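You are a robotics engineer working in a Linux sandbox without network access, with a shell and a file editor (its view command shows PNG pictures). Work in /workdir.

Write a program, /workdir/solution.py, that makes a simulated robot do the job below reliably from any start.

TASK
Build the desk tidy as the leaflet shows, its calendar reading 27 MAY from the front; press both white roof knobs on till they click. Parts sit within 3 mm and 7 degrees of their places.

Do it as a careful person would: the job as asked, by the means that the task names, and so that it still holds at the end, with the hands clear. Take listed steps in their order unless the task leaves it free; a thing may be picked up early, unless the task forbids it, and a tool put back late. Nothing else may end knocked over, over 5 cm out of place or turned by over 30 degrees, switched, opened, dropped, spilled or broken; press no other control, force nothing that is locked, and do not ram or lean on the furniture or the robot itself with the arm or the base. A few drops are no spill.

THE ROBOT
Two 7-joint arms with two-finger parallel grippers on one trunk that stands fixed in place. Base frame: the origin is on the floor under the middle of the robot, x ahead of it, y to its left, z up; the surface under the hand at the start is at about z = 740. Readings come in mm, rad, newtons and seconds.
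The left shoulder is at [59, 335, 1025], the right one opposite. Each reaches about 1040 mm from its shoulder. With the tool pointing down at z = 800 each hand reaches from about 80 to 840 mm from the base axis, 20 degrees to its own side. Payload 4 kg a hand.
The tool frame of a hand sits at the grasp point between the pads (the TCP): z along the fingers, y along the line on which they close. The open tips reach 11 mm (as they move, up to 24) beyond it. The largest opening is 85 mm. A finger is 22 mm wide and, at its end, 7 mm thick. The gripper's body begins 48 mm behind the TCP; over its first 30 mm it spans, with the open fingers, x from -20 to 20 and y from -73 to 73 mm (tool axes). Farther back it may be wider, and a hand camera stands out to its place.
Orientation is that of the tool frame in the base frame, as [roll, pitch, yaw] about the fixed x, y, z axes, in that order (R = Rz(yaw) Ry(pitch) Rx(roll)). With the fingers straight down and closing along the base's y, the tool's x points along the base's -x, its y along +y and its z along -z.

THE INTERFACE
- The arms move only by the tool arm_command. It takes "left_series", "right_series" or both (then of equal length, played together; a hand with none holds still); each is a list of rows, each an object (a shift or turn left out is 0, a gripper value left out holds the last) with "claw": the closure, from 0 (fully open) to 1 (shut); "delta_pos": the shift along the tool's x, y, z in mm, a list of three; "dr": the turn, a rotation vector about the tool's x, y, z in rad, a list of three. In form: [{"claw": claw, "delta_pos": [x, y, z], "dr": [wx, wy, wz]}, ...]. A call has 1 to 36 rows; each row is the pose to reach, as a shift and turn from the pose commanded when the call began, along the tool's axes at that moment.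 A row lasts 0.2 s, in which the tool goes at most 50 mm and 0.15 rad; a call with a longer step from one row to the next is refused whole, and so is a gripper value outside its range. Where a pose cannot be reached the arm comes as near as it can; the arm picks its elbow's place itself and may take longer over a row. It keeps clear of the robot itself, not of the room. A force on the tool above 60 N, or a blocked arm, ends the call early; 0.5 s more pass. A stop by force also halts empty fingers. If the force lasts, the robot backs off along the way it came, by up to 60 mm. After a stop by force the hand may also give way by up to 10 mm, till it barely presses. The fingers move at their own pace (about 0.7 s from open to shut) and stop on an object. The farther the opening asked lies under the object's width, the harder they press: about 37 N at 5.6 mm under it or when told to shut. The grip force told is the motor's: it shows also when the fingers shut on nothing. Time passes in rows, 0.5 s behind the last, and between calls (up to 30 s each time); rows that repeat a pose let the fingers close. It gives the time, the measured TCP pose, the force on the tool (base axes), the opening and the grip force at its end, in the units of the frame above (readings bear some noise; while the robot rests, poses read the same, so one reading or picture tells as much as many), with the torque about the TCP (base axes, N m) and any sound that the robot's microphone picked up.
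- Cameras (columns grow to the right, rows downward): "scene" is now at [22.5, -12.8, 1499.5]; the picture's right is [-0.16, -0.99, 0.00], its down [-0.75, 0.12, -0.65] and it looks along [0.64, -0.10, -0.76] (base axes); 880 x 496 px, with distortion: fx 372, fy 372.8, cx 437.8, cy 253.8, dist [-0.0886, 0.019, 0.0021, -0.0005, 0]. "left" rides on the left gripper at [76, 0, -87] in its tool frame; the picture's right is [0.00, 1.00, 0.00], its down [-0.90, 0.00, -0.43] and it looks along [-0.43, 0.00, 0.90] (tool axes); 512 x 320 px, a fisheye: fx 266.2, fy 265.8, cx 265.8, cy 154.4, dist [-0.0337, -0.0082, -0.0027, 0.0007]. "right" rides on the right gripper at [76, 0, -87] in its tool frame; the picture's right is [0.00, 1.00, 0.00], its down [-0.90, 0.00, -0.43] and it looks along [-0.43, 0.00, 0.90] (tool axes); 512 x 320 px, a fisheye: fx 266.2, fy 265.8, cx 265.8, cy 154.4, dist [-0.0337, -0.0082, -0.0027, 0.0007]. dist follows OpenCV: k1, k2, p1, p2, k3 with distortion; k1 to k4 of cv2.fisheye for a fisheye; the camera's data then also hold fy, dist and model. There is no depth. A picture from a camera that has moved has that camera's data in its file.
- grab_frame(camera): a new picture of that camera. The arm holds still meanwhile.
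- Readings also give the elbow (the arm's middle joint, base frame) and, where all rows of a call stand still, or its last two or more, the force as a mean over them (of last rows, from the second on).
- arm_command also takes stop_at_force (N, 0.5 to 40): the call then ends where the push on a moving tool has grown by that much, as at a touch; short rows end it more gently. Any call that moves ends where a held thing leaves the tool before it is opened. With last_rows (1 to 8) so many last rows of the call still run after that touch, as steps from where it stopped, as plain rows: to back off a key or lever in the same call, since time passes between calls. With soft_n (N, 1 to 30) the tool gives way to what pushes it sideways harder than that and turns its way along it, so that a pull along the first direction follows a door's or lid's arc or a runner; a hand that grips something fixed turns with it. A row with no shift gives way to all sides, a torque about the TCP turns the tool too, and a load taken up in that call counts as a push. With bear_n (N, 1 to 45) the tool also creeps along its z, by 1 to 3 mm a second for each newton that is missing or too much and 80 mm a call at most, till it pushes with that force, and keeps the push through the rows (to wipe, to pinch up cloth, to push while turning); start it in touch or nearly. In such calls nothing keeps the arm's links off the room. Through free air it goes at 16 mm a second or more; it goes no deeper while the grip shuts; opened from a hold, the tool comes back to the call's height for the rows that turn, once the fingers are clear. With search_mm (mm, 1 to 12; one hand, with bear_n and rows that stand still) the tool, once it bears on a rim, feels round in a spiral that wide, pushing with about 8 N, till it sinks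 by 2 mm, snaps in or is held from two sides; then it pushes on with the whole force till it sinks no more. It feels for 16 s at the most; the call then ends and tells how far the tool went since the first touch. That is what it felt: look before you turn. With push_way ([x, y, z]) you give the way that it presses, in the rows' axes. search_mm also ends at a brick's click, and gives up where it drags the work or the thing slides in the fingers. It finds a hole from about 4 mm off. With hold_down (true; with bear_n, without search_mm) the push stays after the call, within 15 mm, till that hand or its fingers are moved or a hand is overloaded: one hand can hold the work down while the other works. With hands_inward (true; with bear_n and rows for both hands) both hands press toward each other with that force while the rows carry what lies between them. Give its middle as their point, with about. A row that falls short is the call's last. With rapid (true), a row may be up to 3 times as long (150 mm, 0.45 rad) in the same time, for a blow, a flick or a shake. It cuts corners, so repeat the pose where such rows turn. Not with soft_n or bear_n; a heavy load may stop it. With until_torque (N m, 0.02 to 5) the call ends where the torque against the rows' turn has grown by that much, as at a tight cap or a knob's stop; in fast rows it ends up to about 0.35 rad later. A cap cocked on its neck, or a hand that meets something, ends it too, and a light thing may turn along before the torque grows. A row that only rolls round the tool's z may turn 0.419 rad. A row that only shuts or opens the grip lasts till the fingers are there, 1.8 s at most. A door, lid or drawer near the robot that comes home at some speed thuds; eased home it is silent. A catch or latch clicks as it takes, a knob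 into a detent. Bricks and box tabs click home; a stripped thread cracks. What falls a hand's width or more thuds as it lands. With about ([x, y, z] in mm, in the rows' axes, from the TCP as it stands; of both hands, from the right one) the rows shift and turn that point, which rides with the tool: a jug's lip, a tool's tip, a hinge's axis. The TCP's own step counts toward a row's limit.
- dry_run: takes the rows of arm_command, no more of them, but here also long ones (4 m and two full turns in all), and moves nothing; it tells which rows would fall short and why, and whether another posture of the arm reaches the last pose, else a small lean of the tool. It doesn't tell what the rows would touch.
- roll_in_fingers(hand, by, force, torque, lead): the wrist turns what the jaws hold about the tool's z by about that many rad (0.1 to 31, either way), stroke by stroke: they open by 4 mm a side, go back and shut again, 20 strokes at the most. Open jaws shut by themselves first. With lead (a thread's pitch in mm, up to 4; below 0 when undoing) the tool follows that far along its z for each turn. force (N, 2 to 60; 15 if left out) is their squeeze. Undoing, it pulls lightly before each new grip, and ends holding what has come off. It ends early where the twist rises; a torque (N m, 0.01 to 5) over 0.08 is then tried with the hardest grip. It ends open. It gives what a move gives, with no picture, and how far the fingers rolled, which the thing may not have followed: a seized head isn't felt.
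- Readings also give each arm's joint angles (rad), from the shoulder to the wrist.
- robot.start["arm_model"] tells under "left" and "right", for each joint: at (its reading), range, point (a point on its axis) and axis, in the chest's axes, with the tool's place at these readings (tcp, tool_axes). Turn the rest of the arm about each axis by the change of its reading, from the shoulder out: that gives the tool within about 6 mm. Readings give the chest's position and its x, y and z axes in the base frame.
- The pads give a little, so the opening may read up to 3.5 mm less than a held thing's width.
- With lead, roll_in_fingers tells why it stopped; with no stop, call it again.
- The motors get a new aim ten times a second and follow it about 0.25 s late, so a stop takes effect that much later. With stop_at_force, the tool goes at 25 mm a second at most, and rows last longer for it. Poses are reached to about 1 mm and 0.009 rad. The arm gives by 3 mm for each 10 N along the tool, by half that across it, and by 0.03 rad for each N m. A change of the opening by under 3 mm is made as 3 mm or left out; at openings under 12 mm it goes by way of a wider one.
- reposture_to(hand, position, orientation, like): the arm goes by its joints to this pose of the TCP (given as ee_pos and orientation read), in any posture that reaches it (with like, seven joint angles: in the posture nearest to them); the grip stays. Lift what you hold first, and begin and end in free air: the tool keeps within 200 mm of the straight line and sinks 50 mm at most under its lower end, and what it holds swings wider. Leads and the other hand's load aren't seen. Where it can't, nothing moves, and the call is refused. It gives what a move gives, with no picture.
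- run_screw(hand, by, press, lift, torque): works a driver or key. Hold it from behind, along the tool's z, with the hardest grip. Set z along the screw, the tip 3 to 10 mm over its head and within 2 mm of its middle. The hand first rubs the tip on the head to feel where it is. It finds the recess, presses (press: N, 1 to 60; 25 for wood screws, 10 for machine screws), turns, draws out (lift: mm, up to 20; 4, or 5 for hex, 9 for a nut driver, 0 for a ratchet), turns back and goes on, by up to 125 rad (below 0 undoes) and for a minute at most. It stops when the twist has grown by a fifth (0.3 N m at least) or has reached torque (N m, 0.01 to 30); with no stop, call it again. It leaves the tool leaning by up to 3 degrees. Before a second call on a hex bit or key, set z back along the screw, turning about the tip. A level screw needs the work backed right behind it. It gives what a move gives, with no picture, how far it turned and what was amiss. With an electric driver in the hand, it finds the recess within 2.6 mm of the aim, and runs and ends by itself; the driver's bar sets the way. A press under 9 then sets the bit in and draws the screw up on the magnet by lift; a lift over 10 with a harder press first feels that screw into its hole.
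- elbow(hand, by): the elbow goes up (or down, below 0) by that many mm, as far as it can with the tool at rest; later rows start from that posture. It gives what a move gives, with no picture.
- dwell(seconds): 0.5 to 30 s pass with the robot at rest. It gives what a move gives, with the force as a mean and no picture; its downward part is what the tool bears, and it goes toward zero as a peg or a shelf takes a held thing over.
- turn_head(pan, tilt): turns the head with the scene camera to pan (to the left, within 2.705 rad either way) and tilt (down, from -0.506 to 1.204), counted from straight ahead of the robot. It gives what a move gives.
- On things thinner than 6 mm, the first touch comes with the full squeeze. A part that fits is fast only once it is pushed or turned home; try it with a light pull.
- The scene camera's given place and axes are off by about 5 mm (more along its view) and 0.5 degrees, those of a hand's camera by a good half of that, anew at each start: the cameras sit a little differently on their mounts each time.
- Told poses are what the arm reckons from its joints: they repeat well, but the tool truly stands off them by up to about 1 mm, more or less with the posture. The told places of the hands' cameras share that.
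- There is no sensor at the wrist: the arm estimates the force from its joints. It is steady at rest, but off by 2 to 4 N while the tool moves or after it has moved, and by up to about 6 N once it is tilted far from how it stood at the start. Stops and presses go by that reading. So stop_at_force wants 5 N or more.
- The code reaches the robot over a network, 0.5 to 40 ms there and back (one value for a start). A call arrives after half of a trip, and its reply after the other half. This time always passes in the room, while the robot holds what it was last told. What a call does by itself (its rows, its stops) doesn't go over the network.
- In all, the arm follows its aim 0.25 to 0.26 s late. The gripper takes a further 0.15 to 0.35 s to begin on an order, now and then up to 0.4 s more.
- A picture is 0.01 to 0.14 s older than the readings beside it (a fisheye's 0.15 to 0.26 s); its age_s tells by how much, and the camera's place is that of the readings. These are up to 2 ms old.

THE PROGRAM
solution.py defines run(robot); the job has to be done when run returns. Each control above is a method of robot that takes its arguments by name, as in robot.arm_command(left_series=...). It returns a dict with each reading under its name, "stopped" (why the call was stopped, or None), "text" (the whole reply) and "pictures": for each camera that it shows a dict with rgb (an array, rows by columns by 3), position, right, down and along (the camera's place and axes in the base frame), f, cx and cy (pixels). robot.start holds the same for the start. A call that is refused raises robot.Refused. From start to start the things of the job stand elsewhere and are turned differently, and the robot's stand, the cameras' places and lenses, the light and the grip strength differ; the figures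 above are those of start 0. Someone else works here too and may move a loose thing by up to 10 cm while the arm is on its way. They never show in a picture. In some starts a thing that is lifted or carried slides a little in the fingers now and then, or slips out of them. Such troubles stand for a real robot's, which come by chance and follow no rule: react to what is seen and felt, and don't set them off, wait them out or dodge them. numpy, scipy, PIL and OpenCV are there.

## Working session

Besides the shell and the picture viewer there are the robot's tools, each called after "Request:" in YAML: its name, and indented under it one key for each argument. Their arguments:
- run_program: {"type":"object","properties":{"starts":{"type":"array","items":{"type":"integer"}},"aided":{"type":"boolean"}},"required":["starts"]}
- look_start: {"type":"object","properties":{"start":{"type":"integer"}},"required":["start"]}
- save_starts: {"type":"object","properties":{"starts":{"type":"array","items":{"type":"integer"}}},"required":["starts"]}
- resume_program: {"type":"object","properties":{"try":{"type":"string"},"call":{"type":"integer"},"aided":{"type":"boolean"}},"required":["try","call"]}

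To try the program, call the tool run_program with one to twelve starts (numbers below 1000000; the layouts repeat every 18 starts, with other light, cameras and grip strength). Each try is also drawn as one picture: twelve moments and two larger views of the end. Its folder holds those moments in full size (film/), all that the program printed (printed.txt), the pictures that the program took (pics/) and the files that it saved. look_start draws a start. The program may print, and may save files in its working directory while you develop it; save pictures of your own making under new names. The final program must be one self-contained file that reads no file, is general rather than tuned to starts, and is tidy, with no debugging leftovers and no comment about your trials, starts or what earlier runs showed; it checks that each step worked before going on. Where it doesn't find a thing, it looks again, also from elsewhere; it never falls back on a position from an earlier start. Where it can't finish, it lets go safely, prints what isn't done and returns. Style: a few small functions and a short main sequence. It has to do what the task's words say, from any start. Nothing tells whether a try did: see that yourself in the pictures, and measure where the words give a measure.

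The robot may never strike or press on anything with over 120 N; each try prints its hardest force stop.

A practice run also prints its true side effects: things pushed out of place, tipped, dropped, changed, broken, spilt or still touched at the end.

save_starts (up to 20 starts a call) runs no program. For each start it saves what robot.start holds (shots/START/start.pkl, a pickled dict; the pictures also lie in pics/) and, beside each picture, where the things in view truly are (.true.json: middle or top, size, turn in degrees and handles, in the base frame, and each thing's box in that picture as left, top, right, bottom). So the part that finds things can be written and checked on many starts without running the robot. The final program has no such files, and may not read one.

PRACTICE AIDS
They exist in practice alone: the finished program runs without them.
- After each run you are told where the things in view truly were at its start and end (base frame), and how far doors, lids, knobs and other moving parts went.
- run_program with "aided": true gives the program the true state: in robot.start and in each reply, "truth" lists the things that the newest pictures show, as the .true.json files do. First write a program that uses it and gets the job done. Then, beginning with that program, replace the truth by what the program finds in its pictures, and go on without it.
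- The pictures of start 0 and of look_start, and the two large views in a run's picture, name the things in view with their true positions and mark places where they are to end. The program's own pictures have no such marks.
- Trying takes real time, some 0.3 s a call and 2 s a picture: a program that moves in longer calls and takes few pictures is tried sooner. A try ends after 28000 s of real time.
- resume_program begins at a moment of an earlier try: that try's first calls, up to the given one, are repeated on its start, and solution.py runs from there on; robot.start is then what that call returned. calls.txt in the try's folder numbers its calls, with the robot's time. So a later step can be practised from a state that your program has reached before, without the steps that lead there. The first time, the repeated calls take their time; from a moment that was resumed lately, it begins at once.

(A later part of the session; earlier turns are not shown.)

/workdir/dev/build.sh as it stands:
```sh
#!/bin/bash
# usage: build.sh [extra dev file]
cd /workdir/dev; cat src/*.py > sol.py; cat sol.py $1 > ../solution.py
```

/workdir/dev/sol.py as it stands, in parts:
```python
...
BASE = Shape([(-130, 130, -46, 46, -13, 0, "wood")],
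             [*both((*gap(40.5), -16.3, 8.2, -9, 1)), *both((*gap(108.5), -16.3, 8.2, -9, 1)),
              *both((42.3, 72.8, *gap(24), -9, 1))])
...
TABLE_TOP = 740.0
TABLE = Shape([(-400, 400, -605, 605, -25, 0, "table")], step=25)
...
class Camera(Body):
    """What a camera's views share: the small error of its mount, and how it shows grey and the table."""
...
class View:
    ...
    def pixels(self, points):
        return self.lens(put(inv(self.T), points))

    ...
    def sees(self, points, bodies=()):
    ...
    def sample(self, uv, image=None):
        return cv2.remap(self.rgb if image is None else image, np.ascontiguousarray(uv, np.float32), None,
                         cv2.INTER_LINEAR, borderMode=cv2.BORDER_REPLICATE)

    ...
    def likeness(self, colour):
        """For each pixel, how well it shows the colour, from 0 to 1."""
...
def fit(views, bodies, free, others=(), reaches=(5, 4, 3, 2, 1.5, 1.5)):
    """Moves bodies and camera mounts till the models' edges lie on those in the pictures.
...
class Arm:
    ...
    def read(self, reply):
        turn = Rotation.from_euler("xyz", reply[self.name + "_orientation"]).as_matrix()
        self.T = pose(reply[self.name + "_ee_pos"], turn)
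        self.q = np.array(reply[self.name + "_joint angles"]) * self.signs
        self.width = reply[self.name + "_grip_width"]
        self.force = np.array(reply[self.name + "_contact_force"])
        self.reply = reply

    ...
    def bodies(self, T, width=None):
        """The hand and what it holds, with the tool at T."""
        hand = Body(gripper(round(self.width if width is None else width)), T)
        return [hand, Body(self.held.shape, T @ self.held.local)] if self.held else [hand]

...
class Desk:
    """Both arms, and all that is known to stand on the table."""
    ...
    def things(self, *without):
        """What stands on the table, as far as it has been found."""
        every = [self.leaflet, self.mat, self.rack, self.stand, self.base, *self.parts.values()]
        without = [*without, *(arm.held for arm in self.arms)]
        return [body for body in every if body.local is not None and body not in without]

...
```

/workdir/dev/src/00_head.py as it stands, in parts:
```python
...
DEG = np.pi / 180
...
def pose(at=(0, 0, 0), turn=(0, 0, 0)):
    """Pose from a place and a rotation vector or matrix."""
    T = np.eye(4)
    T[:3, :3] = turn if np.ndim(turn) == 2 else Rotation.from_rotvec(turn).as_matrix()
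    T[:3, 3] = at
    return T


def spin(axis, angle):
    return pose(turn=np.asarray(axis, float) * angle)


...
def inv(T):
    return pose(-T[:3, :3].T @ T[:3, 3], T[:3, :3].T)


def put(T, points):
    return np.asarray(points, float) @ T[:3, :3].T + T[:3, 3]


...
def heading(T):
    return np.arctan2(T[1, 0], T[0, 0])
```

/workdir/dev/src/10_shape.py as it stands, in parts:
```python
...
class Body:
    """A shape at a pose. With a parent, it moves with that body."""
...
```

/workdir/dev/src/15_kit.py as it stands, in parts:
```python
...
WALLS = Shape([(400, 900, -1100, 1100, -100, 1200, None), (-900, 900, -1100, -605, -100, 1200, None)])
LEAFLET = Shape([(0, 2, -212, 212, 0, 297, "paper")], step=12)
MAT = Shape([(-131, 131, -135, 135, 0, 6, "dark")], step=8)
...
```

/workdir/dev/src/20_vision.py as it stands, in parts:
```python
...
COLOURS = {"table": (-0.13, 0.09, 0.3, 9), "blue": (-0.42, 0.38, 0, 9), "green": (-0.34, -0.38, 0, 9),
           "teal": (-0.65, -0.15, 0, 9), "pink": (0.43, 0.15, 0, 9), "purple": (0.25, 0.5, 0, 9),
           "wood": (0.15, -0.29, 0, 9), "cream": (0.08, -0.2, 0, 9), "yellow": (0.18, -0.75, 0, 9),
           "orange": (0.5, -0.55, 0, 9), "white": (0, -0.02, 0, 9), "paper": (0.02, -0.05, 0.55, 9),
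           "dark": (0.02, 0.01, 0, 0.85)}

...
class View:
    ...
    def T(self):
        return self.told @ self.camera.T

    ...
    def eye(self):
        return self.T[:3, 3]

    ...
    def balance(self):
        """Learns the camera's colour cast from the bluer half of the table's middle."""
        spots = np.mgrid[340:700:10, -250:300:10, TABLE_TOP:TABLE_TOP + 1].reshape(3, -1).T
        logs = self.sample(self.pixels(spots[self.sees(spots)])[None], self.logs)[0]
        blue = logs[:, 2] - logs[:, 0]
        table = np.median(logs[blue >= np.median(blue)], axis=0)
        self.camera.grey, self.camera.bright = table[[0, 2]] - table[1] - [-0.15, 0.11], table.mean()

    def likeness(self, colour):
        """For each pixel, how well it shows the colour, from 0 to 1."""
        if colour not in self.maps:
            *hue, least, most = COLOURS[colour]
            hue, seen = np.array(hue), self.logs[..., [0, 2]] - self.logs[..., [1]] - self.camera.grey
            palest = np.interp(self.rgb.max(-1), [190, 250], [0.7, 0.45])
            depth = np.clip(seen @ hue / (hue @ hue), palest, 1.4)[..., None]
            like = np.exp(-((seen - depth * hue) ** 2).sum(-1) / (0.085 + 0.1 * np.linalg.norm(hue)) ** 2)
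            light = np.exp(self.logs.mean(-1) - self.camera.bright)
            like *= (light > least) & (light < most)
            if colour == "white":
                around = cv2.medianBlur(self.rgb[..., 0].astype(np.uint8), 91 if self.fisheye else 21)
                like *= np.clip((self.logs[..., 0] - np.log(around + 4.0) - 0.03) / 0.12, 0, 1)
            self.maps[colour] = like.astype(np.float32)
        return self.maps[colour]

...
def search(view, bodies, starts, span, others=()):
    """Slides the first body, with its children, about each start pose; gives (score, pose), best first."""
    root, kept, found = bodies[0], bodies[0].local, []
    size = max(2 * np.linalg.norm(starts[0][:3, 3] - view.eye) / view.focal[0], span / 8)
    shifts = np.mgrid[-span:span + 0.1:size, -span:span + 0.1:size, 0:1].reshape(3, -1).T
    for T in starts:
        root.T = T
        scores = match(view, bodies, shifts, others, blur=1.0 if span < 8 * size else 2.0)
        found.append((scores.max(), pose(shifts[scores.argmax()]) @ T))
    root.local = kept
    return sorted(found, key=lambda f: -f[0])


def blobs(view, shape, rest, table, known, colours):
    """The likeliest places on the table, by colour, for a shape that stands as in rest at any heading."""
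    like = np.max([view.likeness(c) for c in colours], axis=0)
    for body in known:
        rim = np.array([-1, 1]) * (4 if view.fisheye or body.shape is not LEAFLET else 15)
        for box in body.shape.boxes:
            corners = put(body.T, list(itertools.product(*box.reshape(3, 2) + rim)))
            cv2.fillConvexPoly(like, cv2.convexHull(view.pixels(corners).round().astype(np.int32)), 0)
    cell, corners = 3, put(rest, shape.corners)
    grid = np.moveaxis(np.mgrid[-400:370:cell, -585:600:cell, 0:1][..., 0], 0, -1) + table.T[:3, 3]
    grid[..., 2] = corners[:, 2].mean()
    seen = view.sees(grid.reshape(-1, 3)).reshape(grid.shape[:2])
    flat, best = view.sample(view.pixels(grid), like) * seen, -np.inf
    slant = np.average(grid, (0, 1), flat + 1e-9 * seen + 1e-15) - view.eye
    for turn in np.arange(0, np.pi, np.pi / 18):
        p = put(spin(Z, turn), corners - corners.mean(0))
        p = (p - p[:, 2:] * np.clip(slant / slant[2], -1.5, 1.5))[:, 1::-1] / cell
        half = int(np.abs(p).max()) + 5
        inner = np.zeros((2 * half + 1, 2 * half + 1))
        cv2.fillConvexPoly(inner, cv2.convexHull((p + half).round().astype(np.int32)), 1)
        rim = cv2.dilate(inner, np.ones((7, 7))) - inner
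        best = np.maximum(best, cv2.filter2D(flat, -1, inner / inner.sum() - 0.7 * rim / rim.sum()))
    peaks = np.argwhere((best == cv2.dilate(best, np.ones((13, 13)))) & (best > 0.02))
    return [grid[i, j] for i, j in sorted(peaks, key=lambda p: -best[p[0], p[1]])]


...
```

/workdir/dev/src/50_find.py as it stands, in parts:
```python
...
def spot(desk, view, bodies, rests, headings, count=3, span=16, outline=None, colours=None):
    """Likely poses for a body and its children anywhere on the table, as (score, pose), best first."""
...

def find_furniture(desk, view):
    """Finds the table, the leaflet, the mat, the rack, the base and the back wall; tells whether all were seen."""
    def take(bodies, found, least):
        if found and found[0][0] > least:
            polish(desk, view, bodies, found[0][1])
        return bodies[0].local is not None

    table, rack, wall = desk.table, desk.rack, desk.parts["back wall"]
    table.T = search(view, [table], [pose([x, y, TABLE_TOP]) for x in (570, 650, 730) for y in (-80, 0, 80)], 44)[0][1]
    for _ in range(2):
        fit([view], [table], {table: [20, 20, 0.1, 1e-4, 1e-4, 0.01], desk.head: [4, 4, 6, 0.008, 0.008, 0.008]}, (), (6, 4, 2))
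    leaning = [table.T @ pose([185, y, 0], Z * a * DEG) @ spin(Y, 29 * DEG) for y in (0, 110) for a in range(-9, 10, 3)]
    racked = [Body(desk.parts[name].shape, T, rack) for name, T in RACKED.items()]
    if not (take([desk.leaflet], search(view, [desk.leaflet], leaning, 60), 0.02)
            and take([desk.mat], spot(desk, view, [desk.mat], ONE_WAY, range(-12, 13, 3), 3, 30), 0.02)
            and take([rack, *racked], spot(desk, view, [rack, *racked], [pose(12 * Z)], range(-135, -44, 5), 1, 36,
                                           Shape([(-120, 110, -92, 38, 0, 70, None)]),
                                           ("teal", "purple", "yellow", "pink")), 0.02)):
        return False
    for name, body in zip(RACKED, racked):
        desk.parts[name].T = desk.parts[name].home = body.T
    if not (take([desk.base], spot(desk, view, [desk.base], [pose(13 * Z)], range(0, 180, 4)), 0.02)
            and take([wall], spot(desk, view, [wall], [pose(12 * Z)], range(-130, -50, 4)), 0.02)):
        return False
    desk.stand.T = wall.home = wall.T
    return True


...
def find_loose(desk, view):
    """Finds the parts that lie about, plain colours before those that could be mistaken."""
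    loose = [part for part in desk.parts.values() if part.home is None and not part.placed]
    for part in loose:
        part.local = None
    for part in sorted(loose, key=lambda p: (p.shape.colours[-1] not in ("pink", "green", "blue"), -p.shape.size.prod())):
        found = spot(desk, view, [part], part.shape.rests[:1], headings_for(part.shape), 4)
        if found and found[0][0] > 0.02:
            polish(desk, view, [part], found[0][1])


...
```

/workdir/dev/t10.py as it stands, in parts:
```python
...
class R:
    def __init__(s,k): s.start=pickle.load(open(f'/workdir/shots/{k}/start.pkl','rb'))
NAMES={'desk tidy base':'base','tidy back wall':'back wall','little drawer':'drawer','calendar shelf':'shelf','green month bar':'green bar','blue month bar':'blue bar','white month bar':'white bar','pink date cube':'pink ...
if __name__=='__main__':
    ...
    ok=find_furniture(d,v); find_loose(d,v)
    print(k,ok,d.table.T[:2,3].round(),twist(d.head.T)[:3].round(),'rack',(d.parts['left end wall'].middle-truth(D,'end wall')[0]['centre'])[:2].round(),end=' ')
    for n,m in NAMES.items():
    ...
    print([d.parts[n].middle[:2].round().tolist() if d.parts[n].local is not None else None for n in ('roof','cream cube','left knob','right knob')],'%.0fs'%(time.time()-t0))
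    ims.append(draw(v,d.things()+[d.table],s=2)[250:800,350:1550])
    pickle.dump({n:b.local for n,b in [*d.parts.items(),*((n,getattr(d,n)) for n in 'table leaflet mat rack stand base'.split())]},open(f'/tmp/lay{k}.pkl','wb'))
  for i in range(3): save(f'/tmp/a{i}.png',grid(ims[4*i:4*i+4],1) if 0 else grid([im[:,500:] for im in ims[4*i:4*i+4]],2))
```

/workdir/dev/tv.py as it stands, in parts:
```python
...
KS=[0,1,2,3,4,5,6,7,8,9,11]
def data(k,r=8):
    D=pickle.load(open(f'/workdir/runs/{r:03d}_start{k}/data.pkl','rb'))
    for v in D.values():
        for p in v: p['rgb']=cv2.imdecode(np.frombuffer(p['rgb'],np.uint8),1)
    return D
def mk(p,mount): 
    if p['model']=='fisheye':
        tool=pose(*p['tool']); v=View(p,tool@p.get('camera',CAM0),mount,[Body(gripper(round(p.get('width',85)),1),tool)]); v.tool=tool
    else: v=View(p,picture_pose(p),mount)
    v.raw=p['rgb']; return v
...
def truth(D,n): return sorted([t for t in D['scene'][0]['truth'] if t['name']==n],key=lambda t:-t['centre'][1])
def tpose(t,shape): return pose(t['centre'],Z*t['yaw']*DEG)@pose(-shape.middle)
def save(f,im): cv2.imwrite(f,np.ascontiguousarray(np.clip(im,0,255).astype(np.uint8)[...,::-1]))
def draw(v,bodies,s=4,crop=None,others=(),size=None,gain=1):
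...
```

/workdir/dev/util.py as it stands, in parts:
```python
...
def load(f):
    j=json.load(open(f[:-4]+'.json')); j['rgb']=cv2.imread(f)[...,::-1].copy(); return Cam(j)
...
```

View /tmp/a0.png

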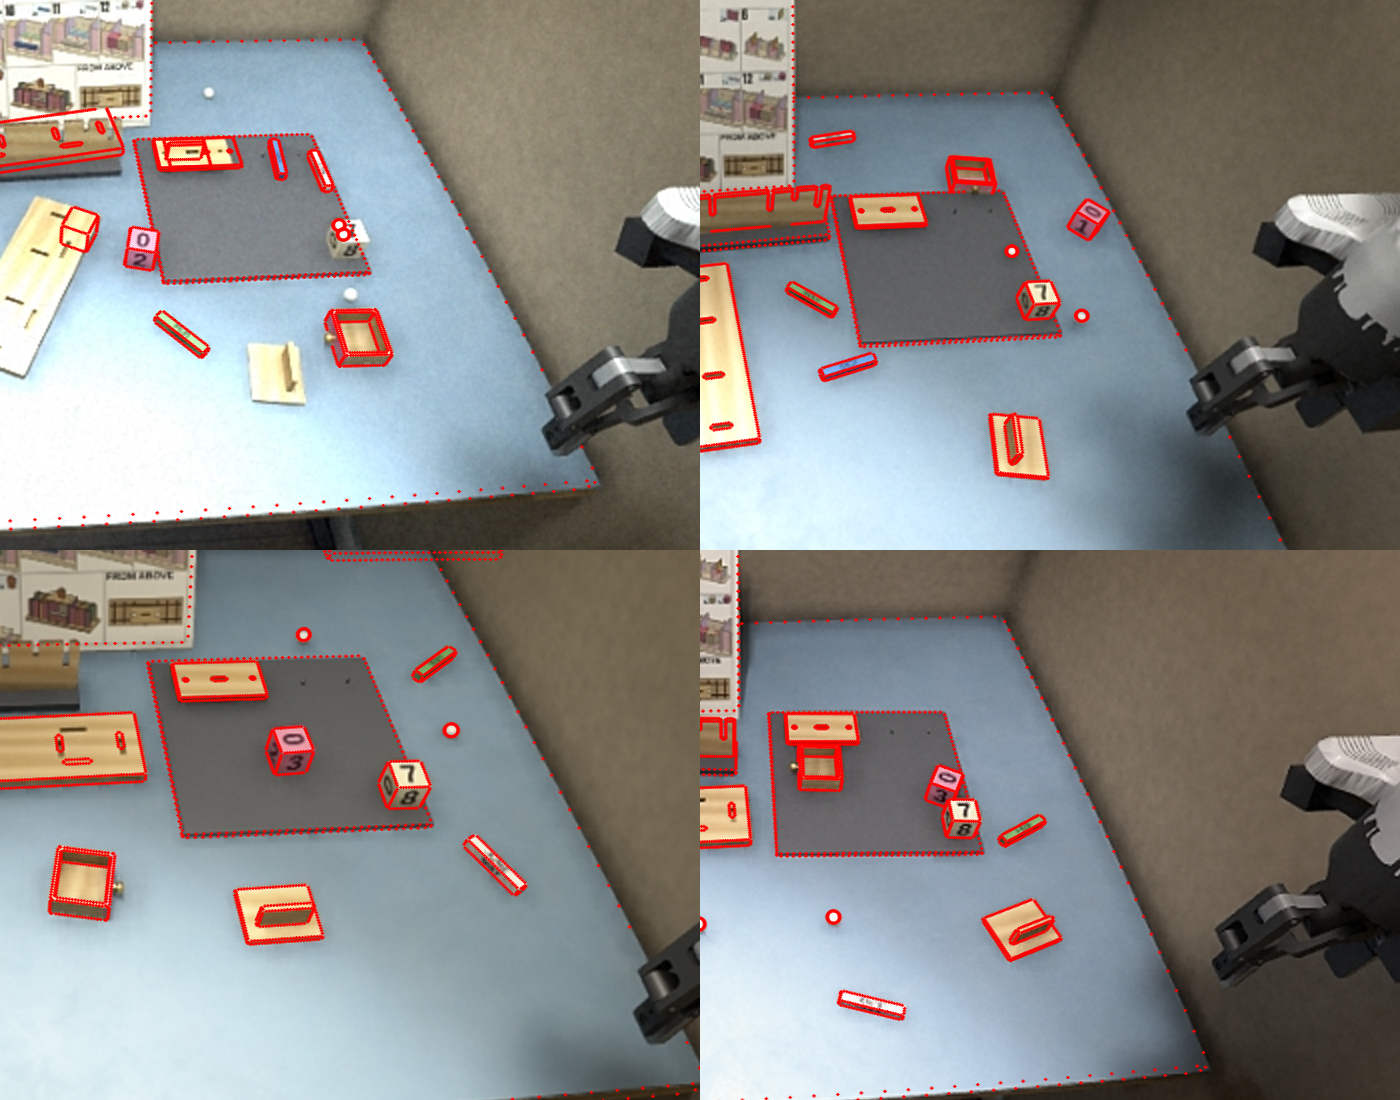

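```bash
cd /workdir/dev; cat > t11.py <<'EOF'
from t10 import *
for k in KS:
    D=data(k); v=mk(D['scene'][0],Camera()); L=pickle.load(open(f'/tmp/lay{k}.pkl','rb'))
    def col(P):
        P=np.array(P); P=P[v.sees(P)]; rgb=np.median(v.sample(v.pixels(P)[None])[0],0); l=np.log(rgb+4); return rgb.round().astype(int),(l[[0,2]]-l[1]-v.camera.grey).round(2)
    out=[k,v.camera.grey.round(2)]
    b=Body(BASE,tpose(truth(D,'desk tidy base')[0],BASE)); out+=['base',*col(put(b.T,[[x,y,0] for x in range(-100,100,10) for y in (-25,0,20)]))]
    out+=['mat',*col(put(L['mat'],[[x,y,6] for x in range(-100,100,20) for y in range(-100,100,20)]))]
    out+=['tab',*col(put(L['table'],[[x,y,0] for x in range(-300,-200,20) for y in range(-100,100,20)])),*col(put(L['table'],[[x,y,0] for x in range(250,350,20) for y in range(-500,-300,20)]))]
    w=truth(D,'tidy back wall')[0]; out+=['wall',(w['centre']-L['table'][:3,3])[:2].round(),'leaf',(L['leaflet'][:2,3]-L['table'][:2,3]).round()]
    print(*out)
EOF
python3 t11.py
```

```text
0 [-0.01 -0.05] base [254 254 223] [ 0.01 -0.07] mat [127 133 136] [-0.03  0.08] tab [252 254 254] [0.   0.05] [150 179 197] [-0.16  0.15] wall [103. -12.] leaf [203.  11.]
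1 [ 0.01 -0.01] base [254 240 187] [ 0.04 -0.23] mat [94 96 97] [-0.03  0.03] tab [220 244 254] [-0.12  0.05] [109 129 143] [-0.18  0.12] wall [ 94. -24.] leaf [179.  99.]
2 [ 0.03 -0.06] base [203 172 119] [ 0.13 -0.29] mat [97 95 92] [-0.01  0.03] tab [214 233 239] [-0.12  0.09] [110 127 134] [-0.17  0.11] wall [116.  46.] leaf [202. -10.]
3 [ 0.05 -0.01] base [234 201 151] [ 0.1  -0.27] mat [102  98 101] [-0.01  0.04] tab [225 239 246] [-0.11  0.04] [118 134 148] [-0.17  0.11] wall [77. 18.] leaf [190.  92.]
4 [-0.03  0.01] base [225 203 152] [ 0.13 -0.29] mat [101 108 115] [-0.04  0.04] tab [207 237 254] [-0.1   0.06] [115 142 163] [-0.17  0.12] wall [100.  47.] leaf [191.  -6.]
5 [ 0.02 -0.06] base [239 221 163] [ 0.06 -0.24] mat [109 108 104] [-0.02  0.02] tab [210 231 238] [-0.11  0.09] [124 142 148] [-0.15  0.1 ] wall [112.  12.] leaf [192.  81.]
6 [0.03 0.  ] base [254 249 199] [-0.01 -0.22] mat [117 116 122] [-0.02  0.05] tab [224 247 253] [-0.12  0.02] [141 159 177] [-0.15  0.11] wall [93. 12.] leaf [196.  -2.]
7 [-0.   -0.02] base [230 219 170] [ 0.05 -0.23] mat [ 99 102 104] [-0.03  0.04] tab [218 236 237] [-0.08  0.02] [114 136 150] [-0.17  0.12] wall [109. -12.] leaf [200.   3.]
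8 [ 0.03 -0.03] base [233 235 215] [-0.04 -0.06] mat [100  98  99] [-0.02  0.04] tab [223 235 235] [-0.08  0.03] [122 140 152] [-0.17  0.11] wall [92. -4.] leaf [172. 117.]
9 [-0.03  0.07] base [189 171 137] [ 0.13 -0.28] mat [79 85 98] [-0.04  0.06] tab [217 232 239] [-0.03 -0.04] [ 95 119 147] [-0.19  0.13] wall [ 89. -19.] leaf [202.  12.]
11 [ 0.02 -0.01] base [255 253 219] [-0.02 -0.14] mat [106 106 109] [-0.02  0.03] tab [215 238 243] [-0.12  0.03] [120 137 151] [-0.15  0.1 ] wall [95. 21.] leaf [192.   1.]
```

```bash
cd /workdir/dev; python3 - <<'EOF'
def sub(f,a,b,n=1):
    s=open(f).read(); assert a in s,(f,a); open(f,'w').write(s.replace(a,b,n))
s=open('src/20_vision.py').read()
i,j=s.index('            *hue, least, most = COLOURS'),s.index('            light = np.exp(self.logs.mean')
s=s[:i]+'''            *hue, least, most = COLOURS[colour]
            tint = np.insert(hue + self.camera.grey, 1, 0)
            darkest, top = self.logs[..., [tint.argmin()]], np.log(max(np.percentile(self.rgb, 99.8), 230) + 4)
            hue, seen = (logs[..., [0, 2]] - logs[..., [1]] - self.camera.grey
                         for logs in (np.minimum(darkest + tint - tint.min(), top), self.logs))
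            size = np.linalg.norm(hue, axis=-1, keepdims=True) + 1e-6
            depth = np.clip((seen * hue).sum(-1, keepdims=True) / size ** 2, 0.7, 1.4)
            like = np.exp(-((seen - depth * hue) ** 2 / (0.085 + 0.1 * size) ** 2).sum(-1))
            if colour not in ("white", "paper", "table"):
                like *= np.clip((top - darkest[..., 0]) / 0.06, 0, 1)
'''+s[j:]
open('src/20_vision.py','w').write(s)
sub('src/20_vision.py','"dark": (0.02, 0.01, 0, 0.85)','"dark": (-0.02, 0.03, 0, 0.85)')
sub('src/20_vision.py','''    grid = np.moveaxis(np.mgrid[-400:370:cell, -585:600:cell, 0:1][..., 0], 0, -1) + table.T[:3, 3]
    grid[..., 2] = corners[:, 2].mean()
    seen = view.sees(grid.reshape(-1, 3)).reshape(grid.shape[:2])
''','''    level = corners[:, 2].mean()
    grid = np.moveaxis(np.mgrid[-400:400:cell, -600:600:cell, 0:1][..., 0], 0, -1) + [*table.T[:2, 3], level]
    behind = view.eye + (grid - view.eye) * (view.eye[2] - TABLE_TOP) / (view.eye[2] - level)
    seen = view.sees(grid.reshape(-1, 3)).reshape(grid.shape[:2])
    seen &= (np.abs(put(inv(table.T), behind)[..., :2]) < TABLE.hi[:2] - 12).all(-1)
''')
sub('src/20_vision.py','''        blue = logs[:, 2] - logs[:, 0]
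        table = np.median(logs[blue >= np.median(blue)], axis=0)''','''        blue = logs[:, 2] - logs[:, 0]
        table = np.median(logs[blue >= np.percentile(blue, 60)], axis=0)''')
sub('t10.py','im[:,500:] for','im[:,100:800] for')
sub('t10.py','[250:800,350:1550]','[150:700,350:1550]')
EOF
./build.sh; python3 t10.py
```

```text
0 False [685. -36.] [0. 2. 5.] rack [-355.  146.] base none; back 55,-4; draw 3,-0; shel 366,8; gree 1,-0; blue 5,0; whit 5,-0; pink 3,-1; [[452.0, -313.0], [782.0, -303.0], [542.0, -435.0], [633.0, -481.0]] 23s
1 False [577. -31.] [ 0. -3. -9.] rack [-388. -386.] base none; back 210,2; draw 3,-1; shel 1,0; gree 3,0; blue 4,0; whit 15,-1; pink 2,-1; [[581.0, 5.0], [514.0, -443.0], [608.0, -441.0], [497.0, -507.0]] 22s
2 False [674. -33.] [-0. -3. -8.] rack [-375. -428.] base none; back 119,2; draw 4,-0; shel 318,-2; gree 1,-0; blue 192,30; whit 2,1; pink 2,-3; [[716.0, 41.0], [612.0, -445.0], [705.0, -538.0], [874.0, -402.0]] 32s
3 True [639.  61.] [ 1. -3. -8.] rack [-247. -464.] base 8,0; back 10,0; draw 10,-0; shel 8,0; gree 8,0; blue 229,-5; whit 654,30; pink 9,1; [[765.0, -178.0], [574.0, -338.0], [448.0, -151.0], [447.0, 13.0]] 19s
4 False [686.  13.] [0. 1. 0.] rack [-418. -368.] base none; back 178,-3; draw 4,-1; shel 11,1; gree 6,-1; blue 5,-6; whit 6,1; pink 802,-12; [[637.0, 90.0], [615.0, -400.0], [520.0, -407.0], [814.0, -114.0]] 24s
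5 False [628. -98.] [-0. -3. -6.] rack [-414. -516.] base none; back 207,-42; draw 15,0; shel 16,0; gree 14,0; blue 12,0; whit 15,-2; pink 13,1; [[783.0, -15.0], [567.0, -508.0], [543.0, -405.0], [708.0, -435.0]] 23s
6 False [729.  19.] [-0. -1. -3.] rack [-400. -471.] base none; back 60,-3; draw 2,1; shel 3,0; gree 2,1; blue 3,1; whit 2,-0; pink 3,0; [[657.0, 28.0], [666.0, -393.0], [581.0, -306.0], [767.0, -122.0]] 22s
7 False [578.  59.] [-0. -4. -9.] rack [-340. -283.] base none; back 210,6; draw 7,-0; shel 4,-0; gree 9,-0; blue 6,-0; whit 11,2; pink 10,-2; [[738.0, 126.0], [476.0, -353.0], [534.0, -368.0], [789.0, -366.0]] 25s
8 False [636.  68.] [-0. -3. -8.] rack [-331. -567.] base none; back 263,40; draw 6,-1; shel 5,-1; gree 7,1; blue 4,0; whit 8,-4; pink 6,1; [[538.0, 71.0], [568.0, -343.0], [818.0, -70.0], [878.0, -317.0]] 23s
9 True [573.  14.] [-0. -2. -6.] rack [-409.  -53.] base 4,0; back 3,-0; draw 4,1; shel 4,-0; gree 5,0; blue 254,7; whit 4,0; pink 4,-3; [[691.0, -232.0], [510.0, -399.0], [443.0, -270.0], [330.0, -176.0]] 15s
11 False [630. -36.] [-0.  1.  4.] rack [-372. -352.] base none; back 291,12; draw 2,-0; shel 7,-1; gree 3,0; blue 2,1; whit 2,0; pink 3,1; [[775.0, -2.0], [574.0, -422.0], [597.0, -190.0], [519.0, -130.0]] 23s
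```

View /tmp/a0.png

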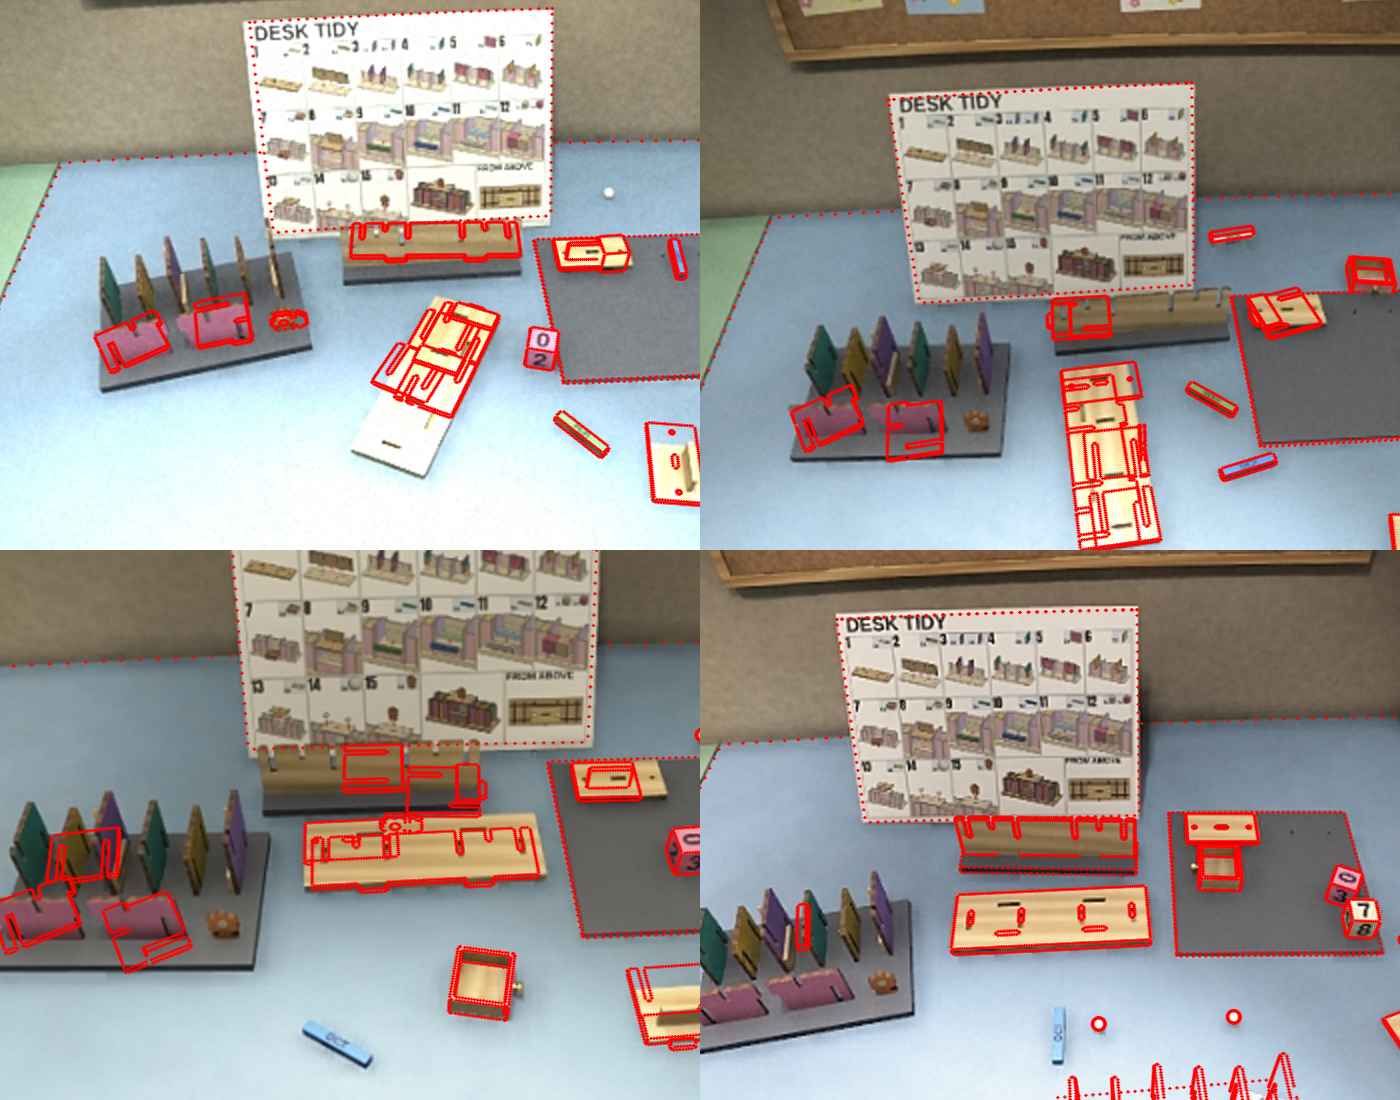

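```bash
cd /workdir/dev; cat > ed.py <<'EOF'
def sub(f,a,b,n=1):
    f='/workdir/dev/'+f if f[0]!='/' else f
    s=open(f).read(); assert a in s,(f,a); open(f,'w').write(s.replace(a,b,n))
def between(f,a,b,new):
    f='/workdir/dev/'+f
    s=open(f).read(); i=s.index(a); j=s.index(b,i) if b else len(s); open(f,'w').write(s[:i]+new+s[j:])
EOF
python3 - <<'EOF'
from ed import *
sub('src/20_vision.py','''np.log(max(np.percentile(self.rgb, 99.8), 230) + 4)
''','''np.log(max(np.percentile(self.rgb, 99.8), 230) + 4)
            top = top if colour in ("wood", "cream") else np.inf
''')
sub('src/20_vision.py','''            if colour not in ("white", "paper", "table"):
                like *= np.clip''','''            like *= np.clip''')
sub('src/15_kit.py','(0, 2, -212, 212, 0, 297','(0, 2, -215, 215, 0, 308')
sub('src/50_find.py','spot(desk, view, [wall], [pose(12 * Z)], range(-130, -50, 4))','spot(desk, view, [wall], [pose(12 * Z)], range(-130, -50, 4), 3, 24)')
sub('t10.py','im[:,100:800] for','im[:,200:1100] for')
sub('t10.py','[150:700,350:1550]','[300:750,350:1550]')
EOF
./build.sh; python3 t10.py
```

```text
0 True [685. -36.] [0. 2. 5.] rack [3. 3.] base 3,0; back 6,-0; draw 3,-0; shel 366,8; gree 1,-0; blue 5,0; whit 5,-0; pink 3,-1; [[452.0, -313.0], [782.0, -303.0], [650.0, -452.0], [869.0, 179.0]] 19s
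1 True [577. -31.] [ 0. -3. -9.] rack [1. 7.] base 5,0; back 7,-2; draw 3,-1; shel 1,0; gree 3,0; blue 4,0; whit 479,-11; pink 2,-0; [[696.0, -278.0], [514.0, -443.0], [608.0, -441.0], [862.0, -198.0]] 16s
2 True [674. -33.] [-0. -3. -8.] rack [-3.  6.] base 4,-0; back 4,1; draw 4,0; shel 2,0; gree 1,-0; blue 5,-0; whit 2,1; pink 2,-3; [[793.0, -278.0], [612.0, -445.0], [708.0, -540.0], [868.0, -401.0]] 16s
3 True [639.  61.] [ 1. -3. -8.] rack [7. 1.] base 8,0; back 10,0; draw 10,-0; shel 8,-0; gree 8,0; blue 6,2; whit 6,-0; pink 9,-1; [[765.0, -178.0], [575.0, -338.0], [448.0, -151.0], [447.0, 13.0]] 18s
4 True [686.  13.] [0. 1. 0.] rack [ 2. -2.] base 5,-0; back 5,-0; draw 4,-1; shel 11,1; gree 6,-1; blue 9,-5; whit 6,1; pink 7,1; [[798.0, -235.0], [615.0, -400.0], [520.0, -407.0], [814.0, -114.0]] 15s
5 True [628. -98.] [-0. -3. -6.] rack [ 2. -7.] base 10,-0; back 9,0; draw 15,0; shel 16,0; gree 14,0; blue 12,0; whit 15,-2; pink 13,1; [[749.0, -343.0], [567.0, -508.0], [543.0, -405.0], [708.0, -435.0]] 15s
6 True [729.  19.] [-0. -1. -3.] rack [3. 5.] base 4,0; back 10,-1; draw 2,1; shel 3,0; gree 2,1; blue 3,1; whit 488,10; pink 3,0; [[848.0, -227.0], [666.0, -393.0], [581.0, -307.0], [767.0, -123.0]] 18s
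7 True [578.  59.] [-0. -4. -9.] rack [-1. -2.] base 3,-0; back 4,0; draw 7,-0; shel 4,-0; gree 9,-0; blue 6,-0; whit 11,2; pink 10,-2; [[662.0, -190.0], [476.0, -353.0], [534.0, -368.0], [789.0, -366.0]] 21s
8 True [636.  68.] [-0. -3. -8.] rack [3. 8.] base 4,0; back 9,0; draw 6,1; shel 5,-1; gree 7,1; blue 4,0; whit 568,-25; pink 6,1; [[751.0, -175.0], [568.0, -343.0], [533.0, -318.0], [484.0, -338.0]] 19s
9 True [573.  14.] [-0. -2. -6.] rack [-5. -1.] base 4,0; back 3,-0; draw 4,1; shel 4,0; gree 5,0; blue 6,-0; whit 4,0; pink 4,-3; [[691.0, -250.0], [680.0, -194.0], [757.0, 227.0], [774.0, 171.0]] 21s
11 True [630. -36.] [-0.  1.  4.] rack [-3.  4.] base 3,-0; back 7,1; draw 2,-1; shel 7,-1; gree 3,0; blue 2,1; whit 2,0; pink 3,1; [[759.0, -258.0], [574.0, -422.0], [597.0, -190.0], [519.0, -130.0]] 21s
```

```bash
cd /workdir/dev; python3 - <<'EOF'
from ed import *
sub('src/50_find.py','-p.shape.size.prod()','-p.shape.size[:2].prod()')
EOF
./build.sh; cat > t12.py <<'EOF'
from t10 import *
ims=[]
for k in (0,1,6,8,9,11):
    D=data(k); d=Desk(R(k)); v=mk(D['scene'][0],d.head); v.own=[a.bodies(a.rest)[0] for a in d.arms]
    find_furniture(d,v)
    o=sol.spot
    def sp(desk,view,bodies,*a,**kw):
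        f=o(desk,view,bodies,*a,**kw); print(k,bodies[0].name,[(round(float(s),2),*T[:2,3].round().astype(int).tolist()) for s,T in f]) if bodies[0].name.split()[0] in('white','cream','left') else 0; return f
    sol.spot=sp; find_loose(d,v); sol.spot=o
    w=v.likeness('white'); ims.append(np.hstack([v.raw[120:380,260:760],np.dstack([w*255]*3)[120:380,260:760]]))
save('/tmp/a.png',grid(ims,1))
EOF
python3 t12.py
```

```text
0 cream cube [(0.2, 613, -449), (0.16, 882, -214), (0.14, 875, 140), (0.12, 854, -193)]
0 white bar [(0.32, 875, 152), (0.32, 752, -460), (0.19, 885, -201), (0.17, 885, -223)]
0 left knob [(0.2, 728, -463), (0.19, 783, -460), (0.16, 879, -223), (0.06, 863, 92)]
1 cream cube [(0.34, 514, -444), (0.13, 767, 88), (0.09, 764, 124), (0.09, 764, 160)]
1 white bar [(0.3, 755, 244), (0.28, 767, -94), (0.26, 868, -223), (0.26, 758, 16)]
1 left knob [(0.45, 608, -440), (0.2, 862, -192), (0.19, 871, -251), (0.1, 755, 61)]
6 cream cube [(0.31, 665, -395), (0.11, 925, -174), (0.08, 910, 204), (0.01, 550, -464)]
6 white bar [(0.26, 931, -159), (0.26, 557, -470), (0.02, 784, -133), (0.02, 741, -132)]
6 left knob [(0.3, 577, -306), (0.28, 764, -122), (0.26, 538, -467), (0.22, 589, -478)]
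8 cream cube [(0.3, 567, -345), (0.12, 808, 385), (0.1, 811, 277), (0.1, 816, 236)]
8 white bar [(0.58, 981, -21), (0.47, 954, -21), (0.3, 797, 365), (0.23, 505, -331)]
8 left knob [(0.24, 536, -317), (0.14, 795, 398), (0.14, 808, 338), (0.13, 806, 354)]
9 cream cube [(0.29, 511, -401), (0.04, 190, -18), (0.04, 190, 135), (0.04, 190, 58)]
9 white bar [(0.47, 551, -218), (0.32, 762, 198), (0.19, 773, -53), (0.16, 767, 62)]
9 left knob [(0.18, 757, 227), (0.14, 769, 172), (0.1, 765, -35), (0.1, 770, -54)]
11 cream cube [(0.35, 572, -422), (0.1, 804, -224), (0.08, 801, 128), (0.03, 644, -280)]
11 white bar [(0.43, 646, -266), (0.29, 827, 142), (0.08, 624, -185), (0.06, 593, -183)]
11 left knob [(0.42, 596, -189), (0.14, 824, 168), (0.11, 827, 122), (0.09, 827, -181)]
```

View /tmp/a.png

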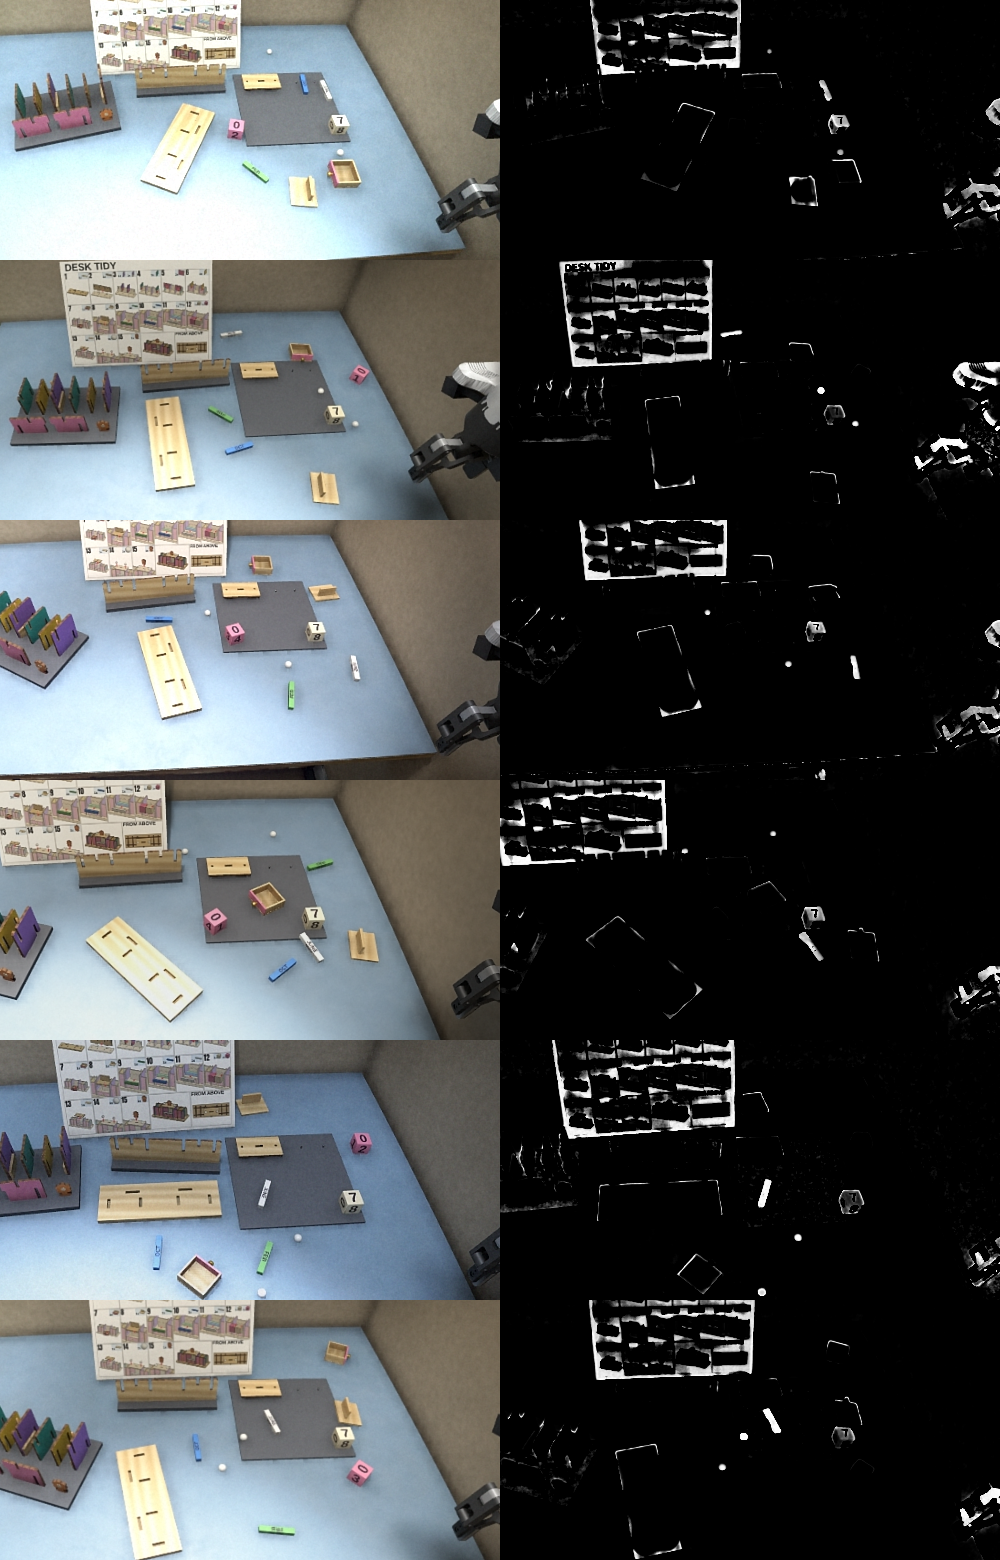

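```bash
cd /workdir/dev; cat > t13.py <<'EOF'
from t10 import *
ims=[]
for k in (0,1,2,3,4,5,7,8,9,11):
    D=data(k); d=Desk(R(k)); v=mk(D['scene'][0],d.head); v.own=[a.bodies(a.rest)[0] for a in d.arms]
    find_furniture(d,v); L=d.leaflet; a=L.T.copy()
    best=[]
    for dx in range(-36,13,6):
      for lean in (20,25,30):
        L.T=pose([dx,0,0])@a@spin(Y,(lean-29)*DEG)
        s=fit([v],[L],{L:[5,5,.1,1e-4,.03,.05]},d.things(L),(3,2,1.5))[0]; best.append((round(s,2),*(L.T[:2,3]-d.table.T[:2,3]).round(),round(np.degrees(np.arccos(L.T[2,2]))),round(heading(L.T)/DEG)))
    print(k,(a[:2,3]-d.table.T[:2,3]).round(),[tuple(map(float,b)) for b in sorted(set(best))[::-1][:3]])
    L.T=a; ims.append(draw(v,[L],s=2)[0:450,500:1150])
save('/tmp/a.png',grid(ims[:6],2))
EOF
python3 t13.py
```

```text
0 [235.  14.] [(0.78, 234.0, 14.0, 28.0, -1.0), (0.75, 244.0, 11.0, 32.0, -1.0), (0.7, 231.0, 14.0, 30.0, 0.0)]
1 [241. 115.] [(0.72, 242.0, 111.0, 26.0, 2.0), (0.69, 245.0, 113.0, 23.0, 0.0), (0.69, 241.0, 112.0, 20.0, 0.0)]
2 [234. -20.] [(0.83, 242.0, -21.0, 32.0, -2.0), (0.82, 232.0, -19.0, 28.0, 0.0), (0.77, 230.0, -19.0, 30.0, 0.0)]
3 [167.  96.] [(0.99, 170.0, 96.0, 30.0, -5.0), (0.98, 172.0, 97.0, 29.0, -6.0), (0.88, 173.0, 97.0, 28.0, -6.0)]
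4 [232.  -9.] [(0.83, 238.0, -12.0, 32.0, 0.0), (0.81, 237.0, -12.0, 29.0, 3.0), (0.8, 235.0, -12.0, 29.0, 3.0)]
5 [238.  89.] [(0.79, 236.0, 86.0, 24.0, 1.0), (0.78, 239.0, 87.0, 24.0, 0.0), (0.77, 238.0, 85.0, 19.0, 0.0)]
7 [236.  -6.] [(0.78, 240.0, -6.0, 28.0, 0.0), (0.78, 238.0, -5.0, 25.0, 1.0), (0.76, 236.0, -3.0, 21.0, 0.0)]
8 [235. 147.] [(0.69, 239.0, 148.0, 29.0, 1.0), (0.62, 238.0, 148.0, 29.0, 1.0), (0.6, 241.0, 147.0, 21.0, 0.0)]
9 [235.  13.] [(0.75, 236.0, 15.0, 26.0, 0.0), (0.75, 236.0, 13.0, 30.0, 0.0), (0.73, 237.0, 15.0, 24.0, 0.0)]
11 [237.   6.] [(0.83, 236.0, 4.0, 27.0, 0.0), (0.78, 237.0, 1.0, 22.0, 0.0), (0.73, 235.0, 3.0, 19.0, -1.0)]
```

```bash
cd /workdir/dev; python3 - <<'EOF'
from ed import *
between('src/50_find.py','    leaning = [table.T','    racked =','''    find_leaflet(desk, view)
''')
sub('src/50_find.py','''(take([desk.leaflet], search(view, [desk.leaflet], leaning, 60), 0.02)
            and take([desk.mat]''','''(take([desk.mat]''')
sub('src/50_find.py','def find_furniture','''def find_leaflet(desk, view):
    """Finds the leaflet that leans at the back, by its outline: its own print is full of lines."""
    leaflet, results = desk.leaflet, []
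    for x in range(140, 250, 15):
        starts = [desk.table.T @ pose([x, y, 0], Z * a * DEG) @ spin(Y, 29.5 * DEG)
                  for y in range(-80, 200, 14) for a in (-6, 0, 6)]
        leaflet.T = search(view, [leaflet], starts, 1)[0][1]
        share = fit([view], [leaflet], {leaflet: [5, 8, 0.1, 0.01, 0.01, 0.05]}, (), (6, 4, 2, 1.5))[0]
        results.append((share, leaflet.T))
    leaflet.T = max(results, key=lambda r: r[0])[1]


def find_furniture''')
sub('src/20_vision.py','''    shifts = np.mgrid[-span:span + 0.1:size, -span:span + 0.1:size, 0:1].reshape(3, -1).T''','''    n = int(span / size + 0.01)
    shifts = size * np.mgrid[-n:n + 1, -n:n + 1, 0:1].reshape(3, -1).T''')
sub('t10.py',"'rack',(d","'leaf',(d.leaflet.T[:2,3]-d.table.T[:2,3]).round(),round(heading(d.leaflet.T)/DEG),'rack',(d")
EOF
./build.sh; python3 t10.py
```

```text
0 True [685. -36.] [0. 2. 5.] leaf [169.  27.] -12 rack [2. 3.] base 3,0; back 147,-14; draw 3,-1; shel 2,-1; gree 1,-0; blue 13,0; whit 5,-1; pink 3,-3; [[827.0, 30.0], [615.0, -447.0], [542.0, -435.0], [942.0, -338.0]] 20s
1 True [577. -31.] [ 0. -3. -9.] leaf [177. 103.] -1 rack [1. 7.] base 5,0; back 4,1; draw 3,-0; shel 1,0; gree 3,0; blue 4,0; whit 3,-1; pink 2,1; [[696.0, -278.0], [514.0, -443.0], [609.0, -441.0], [497.0, -504.0]] 21s
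2 True [674. -33.] [-0. -3. -8.] leaf [196. -14.] 0 rack [-3.  6.] base 4,-0; back 4,1; draw 4,0; shel 2,0; gree 1,-0; blue 5,-0; whit 2,1; pink 2,-1; [[793.0, -278.0], [612.0, -445.0], [874.0, -403.0], [708.0, -540.0]] 23s
3 True [639.  61.] [ 1. -3. -8.] leaf [178.  96.] -3 rack [7. 1.] base 8,0; back 10,0; draw 11,-1; shel 8,-0; gree 8,0; blue 6,-2; whit 6,-0; pink 9,1; [[765.0, -178.0], [574.0, -338.0], [447.0, -151.0], [447.0, 13.0]] 23s
4 True [686.  13.] [0. 1. 0.] leaf [199.  -6.] 0 rack [ 2. -2.] base 5,-0; back 5,-0; draw 4,-1; shel 11,1; gree 6,-1; blue 8,-5; whit 6,1; pink 7,2; [[798.0, -235.0], [615.0, -400.0], [520.0, -407.0], [814.0, -114.0]] 23s
5 True [628. -98.] [-0. -3. -6.] leaf [183.  78.] 1 rack [ 2. -7.] base 10,-0; back 156,-15; draw 616,-5; shel 112,5; gree 14,0; blue 12,0; whit 15,-2; pink 13,1; [[686.0, -628.0], [567.0, -508.0], [709.0, -436.0], [543.0, -405.0]] 22s
6 True [729.  19.] [-0. -1. -3.] leaf [199.   2.] -7 rack [3. 5.] base 4,-0; back 10,-0; draw 2,1; shel 3,0; gree 2,1; blue 3,1; whit 2,-0; pink 3,1; [[848.0, -227.0], [666.0, -393.0], [580.0, -306.0], [767.0, -122.0]] 18s
7 True [578.  59.] [-0. -4. -9.] leaf [212.  -1.] 3 rack [-1. -2.] base 3,-0; back 4,0; draw 7,-1; shel 4,-0; gree 9,-0; blue 6,-0; whit 11,2; pink 9,-1; [[662.0, -190.0], [477.0, -353.0], [534.0, -368.0], [789.0, -365.0]] 21s
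8 True [636.  68.] [-0. -3. -8.] leaf [165. 123.] 1 rack [3. 8.] base 4,0; back 9,0; draw 6,1; shel 5,-1; gree 7,1; blue 4,-0; whit 8,-4; pink 6,1; [[751.0, -175.0], [568.0, -344.0], [818.0, -70.0], [875.0, -314.0]] 22s
9 True [573.  14.] [-0. -2. -6.] leaf [196.  13.] 4 rack [-5. -1.] base 4,0; back 3,-0; draw 4,1; shel 4,-0; gree 5,0; blue 6,-0; whit 4,0; pink 4,-3; [[691.0, -232.0], [510.0, -398.0], [444.0, -272.0], [330.0, -176.0]] 24s
11 True [630. -36.] [-0.  1.  4.] leaf [199.   0.] -1 rack [-3.  4.] base 3,-0; back 6,2; draw 2,-1; shel 7,-2; gree 3,0; blue 2,1; whit 1,0; pink 3,1; [[759.0, -258.0], [574.0, -422.0], [597.0, -190.0], [519.0, -130.0]] 24s
```

```bash
cd /workdir/dev; cat > t13.py <<'EOF'
from t10 import *
ims=[]
for k in (0,5,7,6):
    D=data(k); d=Desk(R(k)); v=mk(D['scene'][0],d.head); v.own=[a.bodies(a.rest)[0] for a in d.arms]
    find_furniture(d,v); c=v.pixels(d.leaflet.middle)
    ims.append(np.hstack([draw(v,[d.leaflet,d.parts['back wall'],d.stand],s=2,size=(500,420),crop=d.leaflet.T[:3,3]+Z*70), cv2.getRectSubPix(cv2.resize(np.dstack([v.likeness('wood'),v.likeness('paper'),v.likeness('dark')])*255,None,fx=2,fy=2),(500,420),tuple(map(float,2*v.pixels(d.leaflet.T[:3,3]+Z*70))))]))
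save('/tmp/a.png',grid(ims,1))
EOF
python3 t13.py
```

```text
(no output)
```

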